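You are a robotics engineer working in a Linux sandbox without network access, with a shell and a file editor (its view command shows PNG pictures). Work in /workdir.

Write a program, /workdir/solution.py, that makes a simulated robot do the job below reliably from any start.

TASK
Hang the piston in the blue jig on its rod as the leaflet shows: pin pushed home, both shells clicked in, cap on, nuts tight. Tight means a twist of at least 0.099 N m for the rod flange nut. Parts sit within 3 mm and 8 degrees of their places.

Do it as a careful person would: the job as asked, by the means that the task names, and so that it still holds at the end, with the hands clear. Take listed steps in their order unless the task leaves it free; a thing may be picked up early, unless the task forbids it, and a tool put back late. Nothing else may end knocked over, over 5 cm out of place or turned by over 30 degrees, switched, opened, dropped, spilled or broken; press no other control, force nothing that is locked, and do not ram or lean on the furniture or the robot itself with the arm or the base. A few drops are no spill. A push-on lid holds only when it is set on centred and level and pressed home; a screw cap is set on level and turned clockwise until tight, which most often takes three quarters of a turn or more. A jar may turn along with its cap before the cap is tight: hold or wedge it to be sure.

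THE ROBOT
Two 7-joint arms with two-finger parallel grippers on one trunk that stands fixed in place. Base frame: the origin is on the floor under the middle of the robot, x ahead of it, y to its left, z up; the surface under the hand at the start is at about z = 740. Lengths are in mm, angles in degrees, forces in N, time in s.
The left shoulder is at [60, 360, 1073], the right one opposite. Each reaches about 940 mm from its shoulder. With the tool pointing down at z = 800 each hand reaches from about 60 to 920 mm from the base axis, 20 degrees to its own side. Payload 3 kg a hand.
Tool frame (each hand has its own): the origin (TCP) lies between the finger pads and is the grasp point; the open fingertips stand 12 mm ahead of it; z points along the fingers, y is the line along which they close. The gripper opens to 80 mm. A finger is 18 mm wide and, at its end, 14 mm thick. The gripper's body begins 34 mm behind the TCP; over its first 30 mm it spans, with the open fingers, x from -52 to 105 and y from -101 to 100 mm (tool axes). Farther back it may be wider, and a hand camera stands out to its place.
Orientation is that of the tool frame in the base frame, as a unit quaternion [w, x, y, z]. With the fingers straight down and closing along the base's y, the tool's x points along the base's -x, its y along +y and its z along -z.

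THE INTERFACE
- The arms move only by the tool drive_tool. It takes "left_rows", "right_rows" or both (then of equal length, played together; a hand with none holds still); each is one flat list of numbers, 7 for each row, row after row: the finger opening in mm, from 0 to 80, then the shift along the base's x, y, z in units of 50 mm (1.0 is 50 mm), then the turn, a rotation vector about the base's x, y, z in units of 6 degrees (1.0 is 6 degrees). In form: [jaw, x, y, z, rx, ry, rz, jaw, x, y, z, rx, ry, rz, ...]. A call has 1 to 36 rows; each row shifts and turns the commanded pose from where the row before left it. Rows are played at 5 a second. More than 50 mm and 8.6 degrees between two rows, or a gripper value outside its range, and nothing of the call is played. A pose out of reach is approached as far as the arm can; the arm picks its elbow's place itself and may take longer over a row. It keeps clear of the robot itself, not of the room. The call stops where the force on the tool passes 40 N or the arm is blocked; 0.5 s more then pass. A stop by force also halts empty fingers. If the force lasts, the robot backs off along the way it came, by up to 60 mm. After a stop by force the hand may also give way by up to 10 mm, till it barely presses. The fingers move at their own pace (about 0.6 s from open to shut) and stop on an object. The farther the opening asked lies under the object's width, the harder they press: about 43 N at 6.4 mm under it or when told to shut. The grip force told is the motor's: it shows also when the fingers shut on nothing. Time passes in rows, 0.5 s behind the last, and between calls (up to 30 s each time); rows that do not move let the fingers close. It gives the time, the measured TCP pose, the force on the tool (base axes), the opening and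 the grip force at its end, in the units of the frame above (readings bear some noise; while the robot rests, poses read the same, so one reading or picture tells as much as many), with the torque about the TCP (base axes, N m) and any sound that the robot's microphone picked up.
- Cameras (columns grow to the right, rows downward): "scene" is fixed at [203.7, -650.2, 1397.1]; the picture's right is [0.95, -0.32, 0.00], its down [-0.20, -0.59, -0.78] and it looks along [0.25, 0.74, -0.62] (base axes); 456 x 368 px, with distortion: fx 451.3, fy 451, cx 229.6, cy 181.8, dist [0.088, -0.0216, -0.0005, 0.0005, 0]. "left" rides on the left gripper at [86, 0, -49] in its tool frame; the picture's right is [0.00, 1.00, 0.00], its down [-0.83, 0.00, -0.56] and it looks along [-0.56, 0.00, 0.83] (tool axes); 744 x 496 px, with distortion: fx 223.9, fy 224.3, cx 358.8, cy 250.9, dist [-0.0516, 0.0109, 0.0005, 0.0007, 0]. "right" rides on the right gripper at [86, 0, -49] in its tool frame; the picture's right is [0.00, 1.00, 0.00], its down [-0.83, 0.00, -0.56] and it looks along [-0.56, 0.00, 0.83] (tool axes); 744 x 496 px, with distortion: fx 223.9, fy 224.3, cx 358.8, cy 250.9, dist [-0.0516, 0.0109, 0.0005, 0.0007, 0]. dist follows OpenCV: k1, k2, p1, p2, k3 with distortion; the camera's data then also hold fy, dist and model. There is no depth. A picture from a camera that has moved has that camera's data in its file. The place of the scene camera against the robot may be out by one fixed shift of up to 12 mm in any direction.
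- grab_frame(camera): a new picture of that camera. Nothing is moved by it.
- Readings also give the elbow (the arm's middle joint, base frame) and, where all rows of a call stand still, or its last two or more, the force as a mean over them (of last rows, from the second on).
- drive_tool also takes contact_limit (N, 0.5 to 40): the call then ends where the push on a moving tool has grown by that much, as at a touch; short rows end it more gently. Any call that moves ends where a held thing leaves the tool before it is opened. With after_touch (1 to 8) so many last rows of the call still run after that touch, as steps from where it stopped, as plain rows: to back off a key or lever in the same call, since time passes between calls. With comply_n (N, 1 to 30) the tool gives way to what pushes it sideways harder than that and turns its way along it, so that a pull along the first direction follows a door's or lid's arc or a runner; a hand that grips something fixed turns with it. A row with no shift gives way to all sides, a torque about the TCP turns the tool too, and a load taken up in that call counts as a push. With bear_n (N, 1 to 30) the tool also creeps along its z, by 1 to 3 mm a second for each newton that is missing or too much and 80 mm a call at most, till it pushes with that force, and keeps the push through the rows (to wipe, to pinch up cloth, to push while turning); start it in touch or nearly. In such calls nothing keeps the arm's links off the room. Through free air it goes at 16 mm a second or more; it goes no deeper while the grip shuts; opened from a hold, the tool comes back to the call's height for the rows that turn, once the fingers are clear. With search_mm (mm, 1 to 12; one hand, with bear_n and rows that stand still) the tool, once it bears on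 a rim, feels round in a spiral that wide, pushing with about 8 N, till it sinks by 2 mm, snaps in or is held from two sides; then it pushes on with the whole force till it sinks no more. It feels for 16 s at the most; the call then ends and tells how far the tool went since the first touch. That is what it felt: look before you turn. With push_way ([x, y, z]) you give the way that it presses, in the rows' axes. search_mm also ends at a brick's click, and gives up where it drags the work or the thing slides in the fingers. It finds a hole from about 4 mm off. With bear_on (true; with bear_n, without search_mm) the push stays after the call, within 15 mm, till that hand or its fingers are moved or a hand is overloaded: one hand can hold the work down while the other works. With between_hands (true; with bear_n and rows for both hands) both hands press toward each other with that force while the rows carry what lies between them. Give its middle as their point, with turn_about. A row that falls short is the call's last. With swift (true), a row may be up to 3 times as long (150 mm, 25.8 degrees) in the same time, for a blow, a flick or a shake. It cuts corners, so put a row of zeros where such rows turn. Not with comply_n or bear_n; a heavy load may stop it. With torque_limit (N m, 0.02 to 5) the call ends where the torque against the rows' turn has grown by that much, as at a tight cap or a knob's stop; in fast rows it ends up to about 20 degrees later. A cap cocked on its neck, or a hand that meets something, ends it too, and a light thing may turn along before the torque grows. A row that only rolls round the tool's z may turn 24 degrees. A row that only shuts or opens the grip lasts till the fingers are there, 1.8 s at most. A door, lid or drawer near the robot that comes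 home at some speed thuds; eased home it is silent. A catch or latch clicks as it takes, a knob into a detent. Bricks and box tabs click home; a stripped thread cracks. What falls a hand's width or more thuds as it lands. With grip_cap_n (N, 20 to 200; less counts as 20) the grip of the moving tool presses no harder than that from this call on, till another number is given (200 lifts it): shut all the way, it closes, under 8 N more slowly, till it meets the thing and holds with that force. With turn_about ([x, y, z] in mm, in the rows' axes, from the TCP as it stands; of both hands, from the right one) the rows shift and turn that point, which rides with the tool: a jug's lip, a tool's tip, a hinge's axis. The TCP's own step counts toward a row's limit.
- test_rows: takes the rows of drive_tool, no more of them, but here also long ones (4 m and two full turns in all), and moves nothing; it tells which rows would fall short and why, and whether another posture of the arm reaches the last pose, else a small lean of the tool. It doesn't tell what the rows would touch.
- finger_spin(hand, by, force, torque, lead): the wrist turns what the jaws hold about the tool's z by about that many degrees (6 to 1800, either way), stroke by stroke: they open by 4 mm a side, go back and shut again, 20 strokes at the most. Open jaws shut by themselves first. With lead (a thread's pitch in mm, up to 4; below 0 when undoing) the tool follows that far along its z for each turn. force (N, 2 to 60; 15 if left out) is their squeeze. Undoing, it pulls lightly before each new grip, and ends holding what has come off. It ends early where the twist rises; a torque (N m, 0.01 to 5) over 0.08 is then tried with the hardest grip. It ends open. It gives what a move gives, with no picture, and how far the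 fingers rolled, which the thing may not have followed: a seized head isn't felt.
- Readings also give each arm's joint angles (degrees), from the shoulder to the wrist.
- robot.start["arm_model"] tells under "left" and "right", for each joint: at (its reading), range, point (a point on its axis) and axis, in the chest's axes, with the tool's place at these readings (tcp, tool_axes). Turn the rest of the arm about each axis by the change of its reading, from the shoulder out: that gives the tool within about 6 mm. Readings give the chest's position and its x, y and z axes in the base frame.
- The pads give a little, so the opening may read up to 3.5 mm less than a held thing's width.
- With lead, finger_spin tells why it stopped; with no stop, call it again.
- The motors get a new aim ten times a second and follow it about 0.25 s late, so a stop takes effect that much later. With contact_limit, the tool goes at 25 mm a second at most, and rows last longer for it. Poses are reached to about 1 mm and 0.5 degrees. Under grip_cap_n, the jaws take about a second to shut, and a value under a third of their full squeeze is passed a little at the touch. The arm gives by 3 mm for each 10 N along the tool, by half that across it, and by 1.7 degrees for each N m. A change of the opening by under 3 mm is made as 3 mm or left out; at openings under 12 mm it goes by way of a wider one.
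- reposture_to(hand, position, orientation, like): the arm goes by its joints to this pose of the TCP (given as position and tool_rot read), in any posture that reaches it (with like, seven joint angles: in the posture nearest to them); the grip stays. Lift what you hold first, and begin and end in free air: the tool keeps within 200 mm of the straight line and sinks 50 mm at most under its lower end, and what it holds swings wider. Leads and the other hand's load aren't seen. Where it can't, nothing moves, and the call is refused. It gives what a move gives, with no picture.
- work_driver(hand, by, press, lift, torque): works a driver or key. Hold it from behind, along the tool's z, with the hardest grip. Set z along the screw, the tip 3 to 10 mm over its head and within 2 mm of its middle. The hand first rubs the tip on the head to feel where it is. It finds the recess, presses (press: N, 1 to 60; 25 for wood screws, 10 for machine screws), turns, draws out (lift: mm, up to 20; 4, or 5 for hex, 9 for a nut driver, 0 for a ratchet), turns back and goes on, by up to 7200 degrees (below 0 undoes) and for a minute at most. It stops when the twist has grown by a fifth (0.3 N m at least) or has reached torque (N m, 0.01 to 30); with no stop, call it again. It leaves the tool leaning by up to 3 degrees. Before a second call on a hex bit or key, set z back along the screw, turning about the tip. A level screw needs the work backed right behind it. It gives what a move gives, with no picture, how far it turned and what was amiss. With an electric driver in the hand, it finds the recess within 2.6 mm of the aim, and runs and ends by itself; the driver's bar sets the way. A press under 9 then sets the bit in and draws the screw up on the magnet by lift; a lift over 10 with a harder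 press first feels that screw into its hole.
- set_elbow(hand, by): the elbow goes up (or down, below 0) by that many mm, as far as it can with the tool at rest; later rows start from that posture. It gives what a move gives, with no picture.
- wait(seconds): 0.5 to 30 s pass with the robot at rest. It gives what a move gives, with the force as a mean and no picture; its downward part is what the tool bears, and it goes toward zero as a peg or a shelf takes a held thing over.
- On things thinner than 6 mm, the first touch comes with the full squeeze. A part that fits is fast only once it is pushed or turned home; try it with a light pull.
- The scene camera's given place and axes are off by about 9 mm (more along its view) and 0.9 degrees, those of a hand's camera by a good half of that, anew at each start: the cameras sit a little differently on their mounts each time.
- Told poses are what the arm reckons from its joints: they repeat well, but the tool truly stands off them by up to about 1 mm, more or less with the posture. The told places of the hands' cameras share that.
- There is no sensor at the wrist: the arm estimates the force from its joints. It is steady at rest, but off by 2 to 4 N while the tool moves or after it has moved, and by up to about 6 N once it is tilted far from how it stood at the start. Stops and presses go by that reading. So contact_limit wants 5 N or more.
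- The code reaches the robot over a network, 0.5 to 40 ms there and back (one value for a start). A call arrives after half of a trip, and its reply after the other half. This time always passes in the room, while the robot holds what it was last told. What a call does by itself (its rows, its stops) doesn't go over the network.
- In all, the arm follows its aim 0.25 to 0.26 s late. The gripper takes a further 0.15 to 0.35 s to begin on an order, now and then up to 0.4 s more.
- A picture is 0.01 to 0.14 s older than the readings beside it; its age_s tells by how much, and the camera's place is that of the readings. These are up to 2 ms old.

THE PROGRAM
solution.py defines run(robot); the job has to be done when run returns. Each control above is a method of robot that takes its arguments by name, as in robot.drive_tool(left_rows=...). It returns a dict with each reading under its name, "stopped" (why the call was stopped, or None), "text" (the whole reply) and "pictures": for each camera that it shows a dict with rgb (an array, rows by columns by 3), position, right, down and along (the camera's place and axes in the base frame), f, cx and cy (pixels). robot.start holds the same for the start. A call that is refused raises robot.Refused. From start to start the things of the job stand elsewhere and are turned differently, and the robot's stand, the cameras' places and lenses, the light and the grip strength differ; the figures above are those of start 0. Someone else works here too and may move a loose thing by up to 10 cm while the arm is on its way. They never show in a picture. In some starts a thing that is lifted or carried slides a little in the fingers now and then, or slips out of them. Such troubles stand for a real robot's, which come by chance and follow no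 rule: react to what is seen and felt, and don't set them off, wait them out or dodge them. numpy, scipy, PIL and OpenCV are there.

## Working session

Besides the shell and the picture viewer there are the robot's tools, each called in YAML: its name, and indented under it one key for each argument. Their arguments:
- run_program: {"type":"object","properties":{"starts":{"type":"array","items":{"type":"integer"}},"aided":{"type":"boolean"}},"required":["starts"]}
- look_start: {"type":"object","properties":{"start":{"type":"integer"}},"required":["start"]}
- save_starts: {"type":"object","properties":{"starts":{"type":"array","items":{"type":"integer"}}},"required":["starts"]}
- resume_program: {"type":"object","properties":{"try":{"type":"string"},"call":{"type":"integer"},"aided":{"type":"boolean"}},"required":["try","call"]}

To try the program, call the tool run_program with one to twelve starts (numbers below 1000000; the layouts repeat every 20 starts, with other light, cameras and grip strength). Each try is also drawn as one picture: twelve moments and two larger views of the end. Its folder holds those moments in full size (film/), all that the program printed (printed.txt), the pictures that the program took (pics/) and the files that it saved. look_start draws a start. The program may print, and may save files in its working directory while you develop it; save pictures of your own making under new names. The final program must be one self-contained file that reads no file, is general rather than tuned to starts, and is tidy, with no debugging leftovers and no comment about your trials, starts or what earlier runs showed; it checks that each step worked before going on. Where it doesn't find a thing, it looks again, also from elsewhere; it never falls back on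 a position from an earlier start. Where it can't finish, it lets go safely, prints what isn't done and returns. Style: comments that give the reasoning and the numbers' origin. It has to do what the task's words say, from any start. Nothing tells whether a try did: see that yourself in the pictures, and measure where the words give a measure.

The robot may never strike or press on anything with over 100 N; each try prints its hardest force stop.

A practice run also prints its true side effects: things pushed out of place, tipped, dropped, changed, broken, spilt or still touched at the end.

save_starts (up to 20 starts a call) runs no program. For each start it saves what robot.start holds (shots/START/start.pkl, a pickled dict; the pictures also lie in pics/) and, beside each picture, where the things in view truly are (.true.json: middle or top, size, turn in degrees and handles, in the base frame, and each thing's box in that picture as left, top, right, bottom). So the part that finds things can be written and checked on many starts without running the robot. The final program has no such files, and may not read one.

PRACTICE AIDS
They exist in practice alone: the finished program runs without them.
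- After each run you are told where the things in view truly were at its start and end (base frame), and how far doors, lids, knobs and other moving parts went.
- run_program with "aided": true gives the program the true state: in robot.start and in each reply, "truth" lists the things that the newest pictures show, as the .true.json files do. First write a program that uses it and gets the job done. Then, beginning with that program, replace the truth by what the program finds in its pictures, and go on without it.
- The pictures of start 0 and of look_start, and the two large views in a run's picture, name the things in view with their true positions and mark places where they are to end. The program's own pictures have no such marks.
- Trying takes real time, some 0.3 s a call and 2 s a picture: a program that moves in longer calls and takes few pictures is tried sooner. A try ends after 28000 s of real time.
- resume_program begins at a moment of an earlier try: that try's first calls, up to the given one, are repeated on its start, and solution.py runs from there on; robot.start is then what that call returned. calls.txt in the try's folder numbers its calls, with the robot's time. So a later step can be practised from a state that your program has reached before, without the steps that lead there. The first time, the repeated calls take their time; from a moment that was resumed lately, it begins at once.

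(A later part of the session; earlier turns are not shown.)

```bash
cd /workdir && ls -la . src dev && wc src/*.py
```

```text
.:
total 76
drwxr-xr-x  8 agent agent  4096 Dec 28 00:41 .
drwxr-xr-x 22 root  root   4096 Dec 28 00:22 ..
drwxr-xr-x  3 agent agent  4096 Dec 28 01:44 dev
drwxr-xr-x  2 agent agent  4096 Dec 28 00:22 pics
drwxr-xr-x 30 agent agent  4096 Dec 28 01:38 runs
drwxr-xr-x 22 agent agent  4096 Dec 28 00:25 shots
-rw-r--r--  1 agent agent 37459 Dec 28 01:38 solution.py
drwxr-xr-x  2 agent agent  4096 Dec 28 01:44 src
drwxr-xr-x  3 agent agent  4096 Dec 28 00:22 start0

dev:
total 10128
drwxr-xr-x 3 agent agent    4096 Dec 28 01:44 .
drwxr-xr-x 8 agent agent    4096 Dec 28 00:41 ..
-rw-r--r-- 1 agent agent    2551 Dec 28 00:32 ba.py
-rw-r--r-- 1 agent agent     176 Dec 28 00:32 c0.npy
-rw-r--r-- 1 agent agent    6693 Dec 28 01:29 cal0.pkl
-rw-r--r-- 1 agent agent    6693 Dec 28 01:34 cal1.pkl
-rw-r--r-- 1 agent agent    1975 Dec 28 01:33 common.py
-rw-r--r-- 1 agent agent     554 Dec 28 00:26 e1.py
-rw-r--r-- 1 agent agent    1261 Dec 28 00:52 e10.py
-rw-r--r-- 1 agent agent    1373 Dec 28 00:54 e11.py
-rw-r--r-- 1 agent agent    1730 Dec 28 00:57 e12.py
-rw-r--r-- 1 agent agent     642 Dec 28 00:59 e13.py
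-rw-r--r-- 1 agent agent    2326 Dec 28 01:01 e14.py
-rw-r--r-- 1 agent agent    1151 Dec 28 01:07 e15.py
-rw-r--r-- 1 agent agent     321 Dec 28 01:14 e16.py
-rw-r--r-- 1 agent agent     431 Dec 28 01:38 e17.py
-rw-r--r-- 1 agent agent    1313 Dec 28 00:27 e2.py
-rw-r--r-- 1 agent agent    1822 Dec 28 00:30 e3.py
-rw-r--r-- 1 agent agent     933 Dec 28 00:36 e4.py
-rw-r--r-- 1 agent agent     878 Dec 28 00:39 e5.py
-rw-r--r-- 1 agent agent    1098 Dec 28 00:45 e6.py
-rw-r--r-- 1 agent agent     863 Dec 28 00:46 e7.py
-rw-r--r-- 1 agent agent     907 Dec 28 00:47 e8.py
-rw-r--r-- 1 agent agent     701 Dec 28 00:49 e9.py
-rw-r--r-- 1 agent agent     916 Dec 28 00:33 jig.pkl
-rw-r--r-- 1 agent agent    1234 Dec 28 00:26 lay.py
-rw-r--r-- 1 agent agent    2008 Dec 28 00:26 lib0.py
-rw-r--r-- 1 agent agent    5395 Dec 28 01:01 lib1.py
-rw-r--r-- 1 agent agent    2606 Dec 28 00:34 m_brd.py
-rw-r--r-- 1 agent agent    1789 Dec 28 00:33 m_jig.py
-rw-r--r-- 1 agent agent    2242 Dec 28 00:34 m_rod.py
-rw-r--r-- 1 agent agent    3608 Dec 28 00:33 meas.py
-rwxr-xr-x 1 agent agent     119 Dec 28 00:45 mk.sh
-rw-r--r-- 1 agent agent 5640850 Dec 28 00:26 mos.png
-rw-r--r-- 1 agent agent     255 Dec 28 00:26 mos.py
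-rw-r--r-- 1 agent agent    1213 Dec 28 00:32 o1.py
-rw-r--r-- 1 agent agent     670 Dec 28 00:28 show.py
drwxr-xr-x 2 agent agent    4096 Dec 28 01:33 src_old
-rw-r--r-- 1 agent agent     433 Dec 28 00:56 t_ag.py
-rw-r--r-- 1 agent agent     941 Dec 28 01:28 t_cal.py
-rw-r--r-- 1 agent agent    2065 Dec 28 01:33 t_find.py
-rw-r--r-- 1 agent agent     540 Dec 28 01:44 t_kind.py
-rw-r--r-- 1 agent agent     719 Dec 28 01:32 t_leaf.py
-rw-r--r-- 1 agent agent    1062 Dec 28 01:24 t_mos.py
-rw-r--r-- 1 agent agent    1268 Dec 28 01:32 t_pad.py
-rw-r--r-- 1 agent agent    2693 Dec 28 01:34 t_parts.py
-rw-r--r-- 1 agent agent     420 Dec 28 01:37 t_pin.py
-rw-r--r-- 1 agent agent 3252666 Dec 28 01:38 v.png
-rw-r--r-- 1 agent agent  733921 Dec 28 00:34 v1.png
-rw-r--r-- 1 agent agent  375986 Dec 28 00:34 v2.png
-rw-r--r-- 1 agent agent  153951 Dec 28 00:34 v3.png

src:
total 60
drwxr-xr-x 2 agent agent  4096 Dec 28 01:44 .
drwxr-xr-x 8 agent agent  4096 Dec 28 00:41 ..
-rw-r--r-- 1 agent agent  9872 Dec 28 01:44 a_geom.py
-rw-r--r-- 1 agent agent  6024 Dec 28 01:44 b_models.py
-rw-r--r-- 1 agent agent  7116 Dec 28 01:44 c_kin.py
-rw-r--r-- 1 agent agent 15858 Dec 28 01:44 d_vision.py
-rw-r--r-- 1 agent agent  8053 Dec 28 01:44 e_kinds.py
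  259  1345  9872 src/a_geom.py
  112   857  6024 src/b_models.py
  130   977  7116 src/c_kin.py
  304  2129 15858 src/d_vision.py
  153  1149  8053 src/e_kinds.py
  958  6457 46923 total
```

```bash
cd /workdir && cat src/a_geom.py src/b_models.py
```

```text
"""Hang the piston that stands in the blue jig on its connecting rod.

The leaflet's order: rod into the piston, pin in from the robot's side, copper shell into the
rod, silver shell into the cap, cap onto the studs, two flange nuts.

Everything is found with the hand cameras, by matching the edges of small solid models. A part
that does not lie in a way from which it can be fitted, as at the start or after a slip, is
turned over on the bench till it does. Lengths are in mm, angles in degrees, forces in N.
"""

from collections import namedtuple
from functools import cached_property

import cv2
import numpy as np
from scipy import ndimage
from scipy.spatial import cKDTree
from scipy.spatial.transform import Rotation

# ---------------------------------------------------------------------------------------------
# Poses, as 4 x 4 matrices
# ---------------------------------------------------------------------------------------------


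def turn(vector):
    return Rotation.from_rotvec(np.radians(np.asarray(vector, float))).as_matrix()


def turn_of(T):
    return np.degrees(Rotation.from_matrix(T[..., :3, :3]).as_rotvec())


def pose(p=(0, 0, 0), R=np.eye(3)):
    T = np.eye(4)
    T[:3, :3], T[:3, 3] = R[:3, :3], p
    return T


def shift(x, y, z):
    return pose((x, y, z))


def rx(a):
    return pose(R=turn((a, 0, 0)))


def ry(a):
    return pose(R=turn((0, a, 0)))


def rz(a):
    return pose(R=turn((0, 0, a)))


def squared(M):
    """The rotation nearest to a matrix of rounded axes."""
    u, _, v = np.linalg.svd(np.asarray(M, float))
    return u @ v


inv = np.linalg.inv


def apply(T, P):
    return np.asarray(P, float) @ T[:3, :3].T + T[:3, 3]


def apply_all(Ts, P):
    """The points P under each of the poses Ts."""
    return P @ Ts[:, :3, :3].transpose(0, 2, 1) + Ts[:, None, :3, 3]


def norm(v):
    return np.linalg.norm(v, axis=-1)


def unit(v):
    return np.asarray(v, float) / np.maximum(norm(v), 1e-9)[..., None]


def angle(u, v):
    return float(np.degrees(np.arccos(np.clip(unit(u) @ unit(v), -1, 1))))


def gap(A, B):
    """Distance and angle between two poses."""
    return float(norm(A[:3, 3] - B[:3, 3])), float(norm(turn_of(inv(A) @ B)))


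def between(A, B, step=12.0, swing=5.0):
    """Poses along the straight, evenly turning way from A to B, without A."""
    distance, turned = gap(A, B)
    count = int(np.ceil(max(distance / step, turned / swing, 1)))
    d, w = B[:3, 3] - A[:3, 3], turn_of(B @ inv(A))
    return np.array([pose(A[:3, 3] + s * d, turn(s * w) @ A[:3, :3])
                     for s in np.arange(1, count + 1) / count])


# ---------------------------------------------------------------------------------------------
# Solids: unions of prisms, with their edges, their skin and an exact test of what they hide
# ---------------------------------------------------------------------------------------------


def arc(r, a0, a1, n, centre=(0, 0)):
    a = np.radians(np.linspace(a0, a1, n))
    return np.c_[r * np.cos(a), r * np.sin(a)] + centre


def circle(r, centre=(0, 0), n=24):
    return arc(r, 0, 360, n + 1, centre)[:-1]


def rect(u0, u1, v0, v1):
    return np.array([[u0, v0], [u1, v0], [u1, v1], [u0, v1]], float)


def mirrored(half):
    """A closed outline from its half at u >= 0."""
    half = np.asarray(half, float)
    other = half[::-1] * (-1, 1)
    return np.vstack([half, other[np.abs(other[:, 0]) > 1e-6]])


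def spaced(lo, hi, step):
    """Numbers from lo to hi, both included, at most step apart."""
    return np.linspace(lo, hi, int(np.ceil(norm(np.atleast_1d(hi - lo)) / step)) + 1)


class Prism:
    """Closed flat loops (an outline, then holes) drawn along one axis from lo to hi.

    The loops' coordinates are (y, z) along x, (x, z) along y and (x, y) along z. A prism that
    is not drawn has no edges to match; it still hides things and is in the way. A floor is one
    on which parts may lie.
    """

    def __init__(self, axis, lo, hi, *loops, drawn=True, floor=False):
        self.axis, self.lo, self.hi, self.loops = axis, lo, hi, loops
        self.drawn, self.floor = drawn, floor
        self.plane = [i for i in range(3) if i != axis]
        self.a = np.vstack(loops).astype(float)
        self.b = np.vstack([np.roll(loop, -1, 0) for loop in loops]).astype(float)
        self.before = np.vstack([np.roll(loop, 1, 0) for loop in loops]).astype(float)

    def lift(self, flat, level):
        P = np.empty((len(flat), 3))
        P[:, self.plane], P[:, self.axis] = flat, level
        return P

    def moved(self, d):
        return Prism(self.axis, self.lo + d[self.axis], self.hi + d[self.axis],
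                     *[loop + d[self.plane] for loop in self.loops], drawn=self.drawn)

    def faces(self):
        """The corners of the two end faces, and of all the side faces."""
        lo, hi = (self.lift(self.a, level) for level in (self.lo, self.hi))
        sides = np.stack([lo, self.lift(self.b, self.lo), self.lift(self.b, self.hi), hi], 1)
        return np.stack([lo, hi])[:, :len(self.loops[0])], sides

    def edges(self):
        """Ends of all edges, and the normals of the two faces at a smooth one (else zeros)."""
        n1, n2 = (unit(d[:, ::-1] * (1, -1)) for d in (self.a - self.before, self.b - self.a))
        smooth = ((n1 * n2).sum(1) > np.cos(np.radians(24)))[:, None]
        none = np.zeros((2 * len(self.a), 3))
        lo, hi = self.lift(self.a, self.lo), self.lift(self.a, self.hi)
        return (np.vstack([lo, hi, lo]),
                np.vstack([self.lift(self.b, self.lo), self.lift(self.b, self.hi), hi]),
                np.vstack([none, self.lift(n1 * smooth, 0)]),
                np.vstack([none, self.lift(n2 * smooth, 0)]))

    def skin(self, step):
        """Points about step apart all over the prism."""
        rim = np.vstack([spaced(a, b, step)[:-1] for a, b in zip(self.a, self.b)])
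        grid = np.meshgrid(*[spaced(u.min(), u.max(), step) for u in self.a.T])
        grid = np.stack(grid, -1).reshape(-1, 2)
        face = grid[self.contains(grid)]
        return np.vstack([self.lift(rim, level) for level in spaced(self.lo, self.hi, step)]
                         + [self.lift(face, level) for level in (self.lo, self.hi)])

    def contains(self, flat):
        a, b = self.a, self.b
        u, v = flat[:, :1], flat[:, 1:]
        spans = (a[:, 1] > v) != (b[:, 1] > v)
        at = a[:, 0] + (v - a[:, 1]) * (b[:, 0] - a[:, 0]) / (b[:, 1] - a[:, 1] + 1e-12)
        return (spans & (at > u)).sum(1) % 2 == 1

    def blocks(self, P, eye):
        """Which of the straight lines from the points P to the eye pass through the prism."""
        d = eye - P
        d = np.where(np.abs(d) < 1e-9, 1e-9, d)
        box = [self.lift(self.a.min(0)[None], self.lo), self.lift(self.a.max(0)[None], self.hi)]
        ta, tb = (box[0] - P) / d, (box[1] - P) / d
        t0 = np.maximum(np.minimum(ta, tb).max(1) - 1e-6, 0)
        t1 = np.minimum(np.maximum(ta, tb).min(1) + 1e-6, 1)
        out = t0 < t1
        i = np.flatnonzero(out)
        if len(i):
            s = (P[i] + d[i] * t0[i, None])[:, self.plane]
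            r = (d[i] * (t1 - t0)[i, None])[:, self.plane]
            e, w = self.b - self.a, self.a - s[:, None]
            det = r[:, :1] * e[:, 1] - r[:, 1:] * e[:, 0] + 1e-15
            on_ray = (w[..., 0] * e[:, 1] - w[..., 1] * e[:, 0]) / det
            on_edge = (w[..., 0] * r[:, 1:] - w[..., 1] * r[:, :1]) / det
            crosses = (on_ray > 0) & (on_ray < 1) & (on_edge >= 0) & (on_edge <= 1)
            out[i] = crosses.any(1) | self.contains(s)
        return out


class Solid:
    """Prisms, and perhaps bare lines (pairs of ends) that are matched besides their edges."""

    def __init__(self, *prisms, lines=(), grain=5.0):
        self.prisms, self.grain = prisms, grain
        self.lines = np.array(lines, float).reshape(-1, 2, 3)
        a, b = self.lines.transpose(1, 0, 2)
        parts = [p.edges() for p in prisms if p.drawn] + [(a, b, 0 * a, 0 * a)]
        self.a, self.b, self.n1, self.n2 = (np.vstack(x) for x in zip(*parts))

    @cached_property
    def skin(self):
        return np.vstack([p.skin(self.grain) for p in self.prisms])

    @cached_property
    def middle(self):
        return (self.a.min(0) + self.a.max(0)) / 2

    def joined(self, other, d=(0, 0, 0)):
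        """This solid with another one, whose origin comes to lie at d."""
        d = np.array(d, float)
        return Solid(*self.prisms, *[p.moved(d) for p in other.prisms], grain=self.grain,
                     lines=np.vstack([self.lines, other.lines + d]))

    def grounded(self, T):
        """The pose with T's turn in which the solid stands on z = 0, its middle over the origin."""
        x, y, _ = apply(T, self.middle)
        return shift(-x, -y, -apply(T, self.skin)[:, 2].min()) @ T

    def hides(self, P, eye):
        """P and the eye in the solid's own frame; a point on its surface does not hide itself."""
        P = P + 0.5 * unit(eye - P)
        out = np.zeros(len(P), bool)
        for prism in self.prisms:
            i = np.flatnonzero(~out)
            out[i] = prism.blocks(P[i], eye)
        return out

    def outline(self, eye, step, phase=0.5):
        """Points step apart on the edges that are seen from the eye, and the edges' directions."""
        view = eye - self.a
        shown = (self.n1 * view).sum(1) * (self.n2 * view).sum(1) <= 0
        length = norm(self.b - self.a) * shown
        ends = np.cumsum(length)
        s = np.arange(step * phase, ends[-1], step)
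        i = np.searchsorted(ends, s)
        along = unit(self.b[i] - self.a[i])
        P = self.b[i] - along * (ends[i] - s)[:, None]
        # An edge that points at the eye is only a dot in the picture.
        keep = ~self.hides(P, eye) & (np.abs((along * unit(eye - P)).sum(1)) < 0.96)
        return P[keep], along[keep]


# ---------------------------------------------------------------------------------------------
# The things of the job. Their sizes were measured in close pictures from several sides.
# In each part's frame x runs along its bore and z points up as it is fitted.
# ---------------------------------------------------------------------------------------------

BORE_HEIGHT = 43.0      # the piston's pin bore over the bench
ROD_LENGTH = 112.0      # small end to big end, centre to centre
SADDLE = 22.5           # radius of the big end's bore, and of the shells' backs
LINING = 20.4           # a shell's inner radius
STUD_Y, STUD_LENGTH = 30.0, 38.5
CAP_HEIGHT, NUT_HEIGHT, PIN_LENGTH = 28.0, 12.0, 56.0
BOSS_FACE = 30.0        # from the piston's axis to the outer faces of its bosses


def jig_solid():
    """Origin on the bench under the piston's axis."""
    post = np.array([[39.7, 10], [49, 10], [49, 151.8], [43, 151.8], [39.7, 147.7]])
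    bolts = [Prism(2, 10, 13, circle(5, (x, y), 8), drawn=False)
             for x in (-45, 45) for y in (-55, 55)]
    return Solid(Prism(2, 1.5, 10, rect(-55.1, 55.1, -65.1, 65.1), floor=True),
                 Prism(0, -8, 8, post), Prism(0, -8, 8, post * (-1, 1)),
                 Prism(2, 10, 18, circle(38.3, n=20), drawn=False), *bolts, grain=7)


def piston_solid():
    """Crown down; origin in the middle of the pin bore."""
    boss = np.vstack([arc(14.3, 0, 180, 11), [[-16, -15], [16, -15]]]), circle(9.2, n=20)
    skirt = np.vstack([arc(36, 44.3, 135.7, 9), arc(32.3, 135.7, 44.3, 9)])
    webs = [Prism(2, -15, 14, rect(x - 1.5, x + 1.5, y - 6, y + 6), drawn=False)
            for x in (-23.5, 23.5) for y in (-20, 20)]
    return Solid(Prism(0, 12, BOSS_FACE, *boss), Prism(0, -BOSS_FACE, -12, *boss),
                 Prism(2, -15, 23, skirt), Prism(2, -15, 23, -skirt),
                 Prism(2, -31, -14.5, circle(36, n=20), drawn=False), *webs, grain=7)


def rod_solid():
    """Origin in the small end."""
    top = ROD_LENGTH
    fork = mirrored(np.vstack([arc(SADDLE, -90, 0, 7, (0, top)), [
        [38.5, top], [38.5, top - 20], [21.3, top - 26.7], [11.3, top - 42]]]))
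    flange = np.array([[11.3, top - 42], [8.1, 11], [5.6, 12.3], [8.8, top - 42]])
    web = mirrored([[10, top - 42], [7, 11.5]])
    studs = [Prism(2, top, top + STUD_LENGTH - 1, circle(3.8, (0, y), 16))
             for y in (-STUD_Y, STUD_Y)]
    return Solid(Prism(0, -11, 11, fork), Prism(0, -10.7, 10.7, circle(13.5), circle(9.3)),
                 Prism(0, -7, 7, flange), Prism(0, -7, 7, flange * (-1, 1)),
                 Prism(0, -2, 2, web, drawn=False), *studs, grain=7)


def cap_solid():
    """Origin in the middle of its joint face."""
    side = mirrored(np.vstack([arc(SADDLE, 90, 0, 7), [[38.5, 0], [38.5, CAP_HEIGHT]]]))
    rims = [np.c_[circle(4.7, (0, y), 16), np.full(16, z)]
            for y in (-STUD_Y, STUD_Y) for z in (0, CAP_HEIGHT)]
    return Solid(Prism(0, -11, 11, side), grain=6,
                 lines=np.vstack([np.stack([rim, np.roll(rim, 1, 0)], 1) for rim in rims]))


def board_solid():
    """Origin on the bench under its middle; two V cradles at its -y end, pin rails at +y."""
    wedge = np.array([[4, 8], [26, 8], [26, 22]])
    cradles = [Prism(0, x - 5, x + 5, wedge * (s, 1) + (-35, 0))
               for x in (-22, 22) for s in (-1, 1)]
    rails = [Prism(2, 8, 11, rect(-15, 15, y - 1, y + 1), drawn=False, floor=True)
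             for y in (33, 47)]
    return Solid(Prism(2, 0.5, 8, rect(-40, 40, -75, 75), floor=True), *cradles, *rails, grain=7)


def leaflet_solid():
    """Origin on the bench under its foot. Its rim and the frame printed in it are matched."""
    rim = np.array([[151, -210, 265], [0, -210, 3], [0, 210, 3], [151, 210, 265]])
    printed = np.array([[139, -203, 244], [3.5, -203, 9], [3.5, 203, 9], [139, 203, 244]])
    stand = Prism(1, -209, 209, np.array([[1, 0], [190, 0], [160, 265], [153, 265]]), drawn=False)
    return Solid(stand, grain=20,
                 lines=np.vstack([np.stack([c[:-1], c[1:]], 1) for c in (rim, printed)]))


def shell_solid(side):
    """Origin on its axis, hollow side up (side 1) or down. Its ends stop 2 degrees short."""
    wall = np.vstack([arc(SADDLE - 0.1, -178, -2, 13), arc(LINING, -2, -178, 13)])
    return Solid(Prism(0, -9, 9, wall * side))


JIG, PISTON, ROD, CAP = jig_solid(), piston_solid(), rod_solid(), cap_solid()
BOARD, LEAFLET, SHELL = board_solid(), leaflet_solid(), shell_solid(1)
PIN_ON_BOARD = shift(0, 40, 17)
TRAY = Solid(Prism(2, 0, 30, rect(-55, 55, -60, 60), rect(-52, 52, -57, 57)), grain=10)
# The next work place along the bench, seen from the jig: another leaflet and another jig.
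NEIGHBOUR = Solid(Prism(2, 0, 270, rect(200, 420, -800, -405), drawn=False),
                  Prism(2, 0, 140, rect(-100, 200, -700, -530), drawn=False), grain=30)
PIN = Solid(Prism(0, -27.7, 27.7, circle(8.9), circle(5.3)), grain=7)
# A nut's origin is in the middle of its flange's face; the flats that face y are 13 mm apart.
NUT = Solid(Prism(2, 1.5, NUT_HEIGHT, circle(7.4, n=6), circle(3.7, n=16)),
            Prism(2, 0, 1.5, circle(7.6, n=16), circle(3.7, n=16)), grain=6)


def hand_solid(opening):
    """The fingers and the front of the gripper in the tool frame, as things that hide others."""
    finger = np.array([[-0.5, 10], [14.5, 10], [15, -7], [26.5, -22], [26.5, -34], [8.5, -34],
                       [8.5, -20], [14, -19], [7, -7], [-0.5, -7]]) + (opening / 2, 0)
    return Solid(*[Prism(0, -9.5, 9.5, finger * (s, 1), drawn=False) for s in (-1, 1)],
                 Prism(2, -60, -33, rect(-25, 25, -104, 104), drawn=False))


def pad_solid(opening):
    """The sharp borders of the dark finger pads, in the tool frame."""
    heel, toe, back = (8.75, 9.35, -5.25), (4.85, 11.65, 12.2), (-8.75, 8.45, -6.15)
    lines = np.array([(heel, toe), (heel, back), (toe, (4.85, 1, 12.2)),
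                      (back, (-8.75, 1, -6.15))]) + (0, opening / 2, 0)
    return Solid(lines=np.vstack([lines, lines * (1, -1, 1)]))
```

```bash
cd /workdir && cat src/c_kin.py src/e_kinds.py
```

```text
# ---------------------------------------------------------------------------------------------
# Arm kinematics, from the arm model that the robot gives at the start
# ---------------------------------------------------------------------------------------------


class Chain:
    """Forward and inverse kinematics of one arm, for many postures at once."""

    def __init__(self, model, chest):
        self.at = np.array(model["at"], float)
        self.lo, self.hi = np.array(model["range"], float).T
        self.points = apply(chest, model["point"])
        self.axes = unit(np.array(model["axis"], float)) @ chest[:3, :3].T
        self.tool = chest @ pose(model["tcp"], squared(np.array(model["tool_axes"]).T))
        self.cross = np.cross(np.eye(3), self.axes[:, None])

    def forward(self, q):
        """Tool poses, and each joint's point and axis, for postures q (n x 7)."""
        a = np.radians(q - self.at)[:, :, None, None]
        turns = np.eye(3) + np.sin(a) * self.cross + (1 - np.cos(a)) * (self.cross @ self.cross)
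        R, p = np.tile(np.eye(3), (len(q), 1, 1)), np.zeros((len(q), 3))
        points, axes = np.empty((2, len(q), 7, 3))
        for j in range(7):
            points[:, j], axes[:, j] = R @ self.points[j] + p, R @ self.axes[j]
            R = R @ turns[:, j]
            p = points[:, j] - R @ self.points[j]
        T = np.tile(np.eye(4), (len(q), 1, 1))
        T[:, :3, :3], T[:, :3, 3] = R @ self.tool[:3, :3], R @ self.tool[:3, 3] + p
        return T, points, axes

    def strain(self, q):
        """How awkward postures are, and its slope: joints near their ends, a straight wrist."""
        u = (2 * q - self.lo - self.hi) / (self.hi - self.lo)
        straight = np.exp(-(q[:, 5] / 20) ** 2)
        cost = (u ** 8).sum(1) * 2 + 0.4 * (u[:, [0, 2, 4]] ** 2).sum(1) + straight
        slope = 16 * u ** 7
        slope[:, [0, 2, 4]] += 0.8 * u[:, [0, 2, 4]]
        slope *= 2 / (self.hi - self.lo)
        slope[:, 5] -= straight * q[:, 5] / 200
        return cost, slope

    def inverse(self, goals, q, rounds=45, ease=True):
        """Postures for the tool poses, from the seeds q, and which of them get there."""
        q = np.array(q, float)
        for k in range(rounds + 1):
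            T, points, axes = self.forward(q)
            spin = Rotation.from_matrix(goals[:, :3, :3] @ T[:, :3, :3].transpose(0, 2, 1))
            # 300 mm of shift weigh as much as one radian: about the length of a link.
            miss = np.c_[(goals[:, :3, 3] - T[:, :3, 3]) / 300, spin.as_rotvec()]
            if k == rounds:
                return q, norm(miss) < 0.004
            Jt = np.concatenate([np.cross(axes, T[:, None, :3, 3] - points) / 300, axes], 2)
            J = Jt.transpose(0, 2, 1)
            free = np.zeros_like(q)
            if ease and k < rounds - 6:
                free = np.clip(-25 * self.strain(q)[1], -0.15, 0.15)
            rest = miss[..., None] - J @ free[..., None]
            step = (Jt @ np.linalg.solve(J @ Jt + 0.002 * np.eye(6), rest))[..., 0] + free
            step /= np.maximum(1, np.abs(step).max(1, keepdims=True) / 0.4)
            q = np.clip(q + np.degrees(step), self.lo + 5, self.hi - 5)

    def reach(self, goals):
        """The easiest posture for each tool pose, and its strain (inf where none gets there)."""
        # The elbow upright or swung either way, and the last joint in either half of its range.
        seeds = np.array([[j1, 10, j3, 120, j5, 50, j7] for j7 in (-130, 30)
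                          for j1, j3, j5 in ((15, 0, 0), (50, -40, 50), (-20, 50, -50))], float)
        q, there = self.inverse(np.repeat(goals, len(seeds), 0), np.tile(seeds, (len(goals), 1)))
        cost = np.where(there, self.strain(q)[0], np.inf)
        best = np.arange(len(goals)) * len(seeds) + cost.reshape(-1, len(seeds)).argmin(1)
        return q[best], cost[best]

    def balls(self, q):
        """Centres and radii of balls that cover the forearm and the wrist."""
        T, points, axes = self.forward(q)
        elbow, wrist, tcp, back = points[:, 3], points[:, 4], T[:, :3, 3], -T[:, :3, 2]
        centres = [wrist + s * (elbow - wrist) for s in (0, 0.2, 0.4, 0.7, 1)]
        centres += [wrist + d * axes[:, 5] for d in (-70, 70)]
        centres += [tcp + d * back for d in (125, 170, 215)]
        return np.stack(centres, 1), np.array([62] * 5 + [55] * 2 + [52] * 3)


# ---------------------------------------------------------------------------------------------
# Room for the hand
# ---------------------------------------------------------------------------------------------

# The half of the hand at y >= 0 as boxes in the tool frame: a finger in three pieces (y from its
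# pad), the gripper's body, the box on its back and the camera on its stalk.
HAND_LO = np.array([[-9, 0, -6], [-9.5, 6, -15], [-10.5, 9, -34],
                    [-25, 0, -100], [-52, 0, -80], [25, 0, -70]])
HAND_HI = np.array([[9, 14.4, 12.2], [9.5, 21, -6], [10.5, 26, -15],
                    [25, 104, -34], [-25, 18, -42], [107, 25, -35]])
IS_FINGER = np.array([1, 1, 1, 0, 0, 0])
SPARE = 4.5 * (1 - IS_FINGER)       # the body is measured less well than the fingers
FAR = 40.0                          # clearances are not told apart beyond this


class Room:
    """What is in the way at one moment: a cloud of points, and all that is under a floor."""

    def __init__(self, floor, bodies=()):
        self.floor = floor
        self.points = np.vstack([apply(b.T, b.solid.skin) for b in bodies] + [[0, 0, -1000]])
        self.tree = cKDTree(self.points)

    def for_hand(self, tools, shut, opened, swept=0.0):
        """Clearance of the hand at each pose, with the fingers anywhere between two openings,
        and with the last `swept` mm of its way along its z."""
        lo, hi = (np.tile(corner, (len(tools), 1, 1)) for corner in (HAND_LO, HAND_HI))
        lo[..., 1] += np.outer(np.broadcast_to(shut, len(tools)) / 2, IS_FINGER)
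        hi[..., 1] += np.outer(np.broadcast_to(opened, len(tools)) / 2, IS_FINGER)
        lo[..., 2] -= swept
        up = tools[:, None, 2, :3].copy()
        up[..., 1] = -np.abs(up[..., 1])
        lowest = tools[:, None, 2, 3] + np.minimum(up * lo, up * hi).sum(2)
        clear = np.minimum((lowest - self.floor - SPARE).min(1), FAR)
        for i in np.flatnonzero(clear > 0):
            centre = apply(tools[i], (10, 0, -50 - swept / 2))
            near = self.tree.query_ball_point(centre, 125 + FAR + swept / 2)
            if near:
                P = (self.points[near] - tools[i, :3, 3]) @ tools[i, :3, :3]
                P[:, 1] = np.abs(P[:, 1])
                out = np.maximum(np.maximum(lo[i, :, None] - P, P - hi[i, :, None]), 0)
                clear[i] = min(clear[i], (np.sqrt((out * out).sum(2).min(1)) - SPARE).min())
        return clear

    def for_balls(self, centres, radii=0.0):
        """Clearance of each set of balls (or points)."""
        distance = self.tree.query(centres, distance_upper_bound=FAR + np.max(radii))[0]
        return np.minimum((np.minimum(distance, centres[..., 2] - self.floor) - radii).min(-1), FAR)


# ---------------------------------------------------------------------------------------------
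# How the parts can lie and be held
# ---------------------------------------------------------------------------------------------

TIGHTEST = 0.8          # least clearance of a finger: the arm is only good to about that
STAND_OFF = 45.0        # the hand comes in and goes out along its z over this distance
LET_GO = 8.0            # the jaws open by this much to let go
DOWN = ry(180)          # the tool pointing down, its camera toward the robot
BARE_BENCH = Room(0.0)

# How far a fit may move a part that lies flat, one that may roll, and one that leans on something.
FLAT, ROLLING = (4, 4, 0.7, 0.3, 0.3, 10), (4, 4, 0.7, 15, 0.5, 10)
LEANING = (5, 5, 5, 15, 15, 15)

# A grip: the tool's pose in the part's frame. Only a final one can bring the part to its place.
Grip = namedtuple("Grip", "T width cost final")
# A way of lying, with the turns off it from which the part still falls into it, and their costs.
Rest = namedtuple("Rest", "T prior drops", defaults=(FLAT, ()))
# For each way of lying, the moves still needed and the tool poses and widths that come next.
Route = namedtuple("Route", "moves tools widths")


def grips(point, axis, leans, depth, width, cost=0.0, final=False):
    """Grips that close along one axis of the part, with the camera on either side.

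    The point lies `depth` ahead of the TCP. At a lean of 180 the tool comes from the part's +z
    (from its -y when it closes along z).
    """
    across = {"x": rz(90), "y": np.eye(4), "z": rx(90)}[axis]
    return [Grip(shift(*point) @ across @ ry(lean) @ shift(0, 0, -depth) @ rz(side),
                 width, cost, final) for lean in leans for side in (0, 180)]


def off_bench(tools, width, opening):
    return BARE_BENCH.for_hand(tools, width, opening) >= TIGHTEST


class Kind:
    """A sort of part. Its twins are the turns that leave it as it was."""

    def __init__(self, solid, twins, all_grips, rests, slack, yaw_range=360, sure=0.33):
        self.solid, self.twins, self.slack = solid, np.array(twins), slack
        self.yaw_range, self.sure = yaw_range, sure
        # Leave out the grips in which the part itself would reach the gripper's body.
        usable = [g for g in all_grips if apply(inv(g.T), solid.skin)[:, 2].min() > -30]
        self.width, self.cost, self.final = (np.array(x) for x in list(zip(*usable))[1:])
        self.grips = self.twins[None] @ np.array([g.T for g in usable])[:, None]
        self.widths = np.repeat(self.width[:, None], len(twins), 1)
        self.rests = [rest._replace(
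            T=solid.grounded(rest.T),
            drops=[(solid.grounded(off @ rest.T), cost)
                   for off, cost in [(np.eye(4), 0.0), *rest.drops]]) for rest in rests]
        # Which grips take the part out of each way of lying, and which leave it there.
        self.takes = [self.possible(rest.T, slack) for rest in self.rests]
        self.leaves = np.array([
            np.min([np.where(self.possible(T, LET_GO).any(1), cost, np.inf)
                    for T, cost in rest.drops], 0) for rest in self.rests])

    def possible(self, T, slack):
        widths = self.widths.ravel()
        clear = off_bench((T @ self.grips).reshape(-1, 4, 4), widths, widths + slack)
        return clear.reshape(self.widths.shape)

    def ahead(self, moves):
        """For each grip, the cost of putting the part down from it and going on from there."""
        return (10 * (1 + moves[:, None]) + self.leaves).min(0)

    def route(self, finals=None, home=None):
        """The way to the fitted place (`finals`: what each grip costs there), or else to a way
        of lying (`home`: its index, and the tool poses and width that need room there)."""
        moves, tools, widths = np.full(len(self.rests), np.inf), {}, {}
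        for _ in self.rests:
            after = self.ahead(moves) if finals is None else np.minimum(self.ahead(moves), finals)
            for r, takes in enumerate(self.takes):
                cost = np.where(takes, (after + self.cost)[:, None], np.inf).ravel()
                best = [i for i in np.argsort(cost)[:8] if cost[i] < cost.min() + 3]
                moves[r] = cost.min() // 10 + 1 if best else np.inf
                tools[r], widths[r] = self.grips.reshape(-1, 4, 4)[best], self.widths.ravel()[best]
            if home:
                r, tools[r], width = home
                moves[r], widths[r] = 0, np.full(len(tools[r]), width)
        return Route(moves, tools, widths)

    @cached_property
    def tilts(self):
        """Poses for all the ways it may lean, about 16 degrees apart; twins are left out."""
        ups = []
        for up in np.vstack([hemisphere(80), -hemisphere(80)]):
            if not ups or (self.twins[:, :3, :3] @ up @ np.transpose(ups)).max() < 0.98:
                ups.append(up)
        return [self.solid.grounded(pose(R=turn(unit(np.cross(up, (0, 0, 1)))
                                                * angle(up, (0, 0, 1))))) for up in ups]


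def either_way(turn_about, degrees, cost):
    return [(turn_about(degrees), cost), (turn_about(-degrees), cost)]


HALF_TURN = [np.eye(4), rz(180)]

# The rod is held across its shank. A lean of 122 puts the tool 32 degrees off upright while the
# rod lies, and still keeps the camera over the bench when it stands.
ROD_KIND = Kind(ROD, HALF_TURN, [
    *grips((0, 0, 57), "y", [122], 6, 22.8, final=True),
    *grips((0, 0, 57), "y", [112, 130], 7, 22.8, 0.5, final=True),
    *grips((0, 0, 62), "y", [65, 90], 5, 23.3),
], [Rest(ry(90))], slack=18)

# The pin is held by its last 9 mm, so that most of it can enter the piston.
PIN_KIND = Kind(PIN, [flip @ rx(a) for flip in HALF_TURN for a in range(0, 360, 30)], [
    *grips((-30, 0, 8), "y", [153], 0, 18, final=True),
    *grips((-29, 0, 8), "y", [160], 0, 18, 0.5, final=True),
    *grips((-20, 0, 0), "y", [90, 110, 135], 8, 18),
    *grips((0, 0, 0), "y", [180], 6, 18),
], [Rest(np.eye(4)), Rest(ry(90))], slack=24, yaw_range=180, sure=0.2)

# A shell can only be fitted while held by the edges of one end, and these are only free when it
# lies on its back. From its edge it is tipped over, held across its ends; the camera's stalk
# keeps that turn 16 degrees short, and it falls the rest. It settles rolled by 11 degrees.
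SHELL_OVERLAP = 5.5
SHELL_KIND = Kind(SHELL, HALF_TURN, [
    *grips((0, 21.4, -0.8), "x", [180], 12.2 - SHELL_OVERLAP, 18, final=True),
    *grips((0, 21.4, -0.8), "x", [169, 191], 12.2 - SHELL_OVERLAP, 18, 0.5, final=True),
    *grips((-13, 0, -1), "y", [138], 0, 45),
    *grips((-10, 0, -3), "y", [90], 0, 45),
    *grips((0, 0, -3), "y", [180], 7, 45),
    *grips((0, 0, -21.4), "x", [0, 45], 6, 18, 0.5),
    *[g._replace(T=rx(a) @ g.T) for a in (-50, 0, 50)
      for g in grips((-3, 0, -21.4), "z", [90], 7, 4, 1.0)],
], [Rest(ry(90)),
    Rest(rx(11), ROLLING, [*[(off @ rx(-11), cost) for off, cost in either_way(ry, 16, 0.5)],
                           *[(off @ rx(-11), cost) for off, cost in either_way(rx, 105, 3)]]),
    Rest(rx(180))], slack=13)

# The cap is held at one lug, the pads a little toward the side they come from. It is turned over
# in two quarter turns, standing on its end in between.
CAP_KIND = Kind(CAP, HALF_TURN, [
    *[g for lean in range(0, 360, 6)
      for g in grips((0, 30, 14 - 3 * np.cos(np.radians(lean))), "x", [lean], 4, 22,
                     final=abs(lean - 180) <= 48)],
    *grips((0, 31, 14), "z", range(0, 360, 15), 8, CAP_HEIGHT, 0.5),
], [Rest(rx(180)), Rest(rx(90)), Rest(np.eye(4)), Rest(ry(90))], slack=14)
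BORE_UP = 0

# A nut that lies on its side or on its head is tipped by 62 degrees, past its balance at 52.
NUT_KIND = Kind(NUT, [rz(a) for a in range(0, 360, 30)], [
    *grips((0, 0, 6), "y", [180], 9.2, 13.5, final=True),
    *grips((0, 0, 6), "y", [0, 90], 9.2, 13.5),
    *grips((0, 0, 6), "y", [42, 132], 11.5, 13.5),
], [Rest(np.eye(4), FLAT, either_way(ry, 28, 0.5)), Rest(ry(90), FLAT, either_way(ry, 28, 0.5)),
    Rest(rx(180))], slack=16)
```

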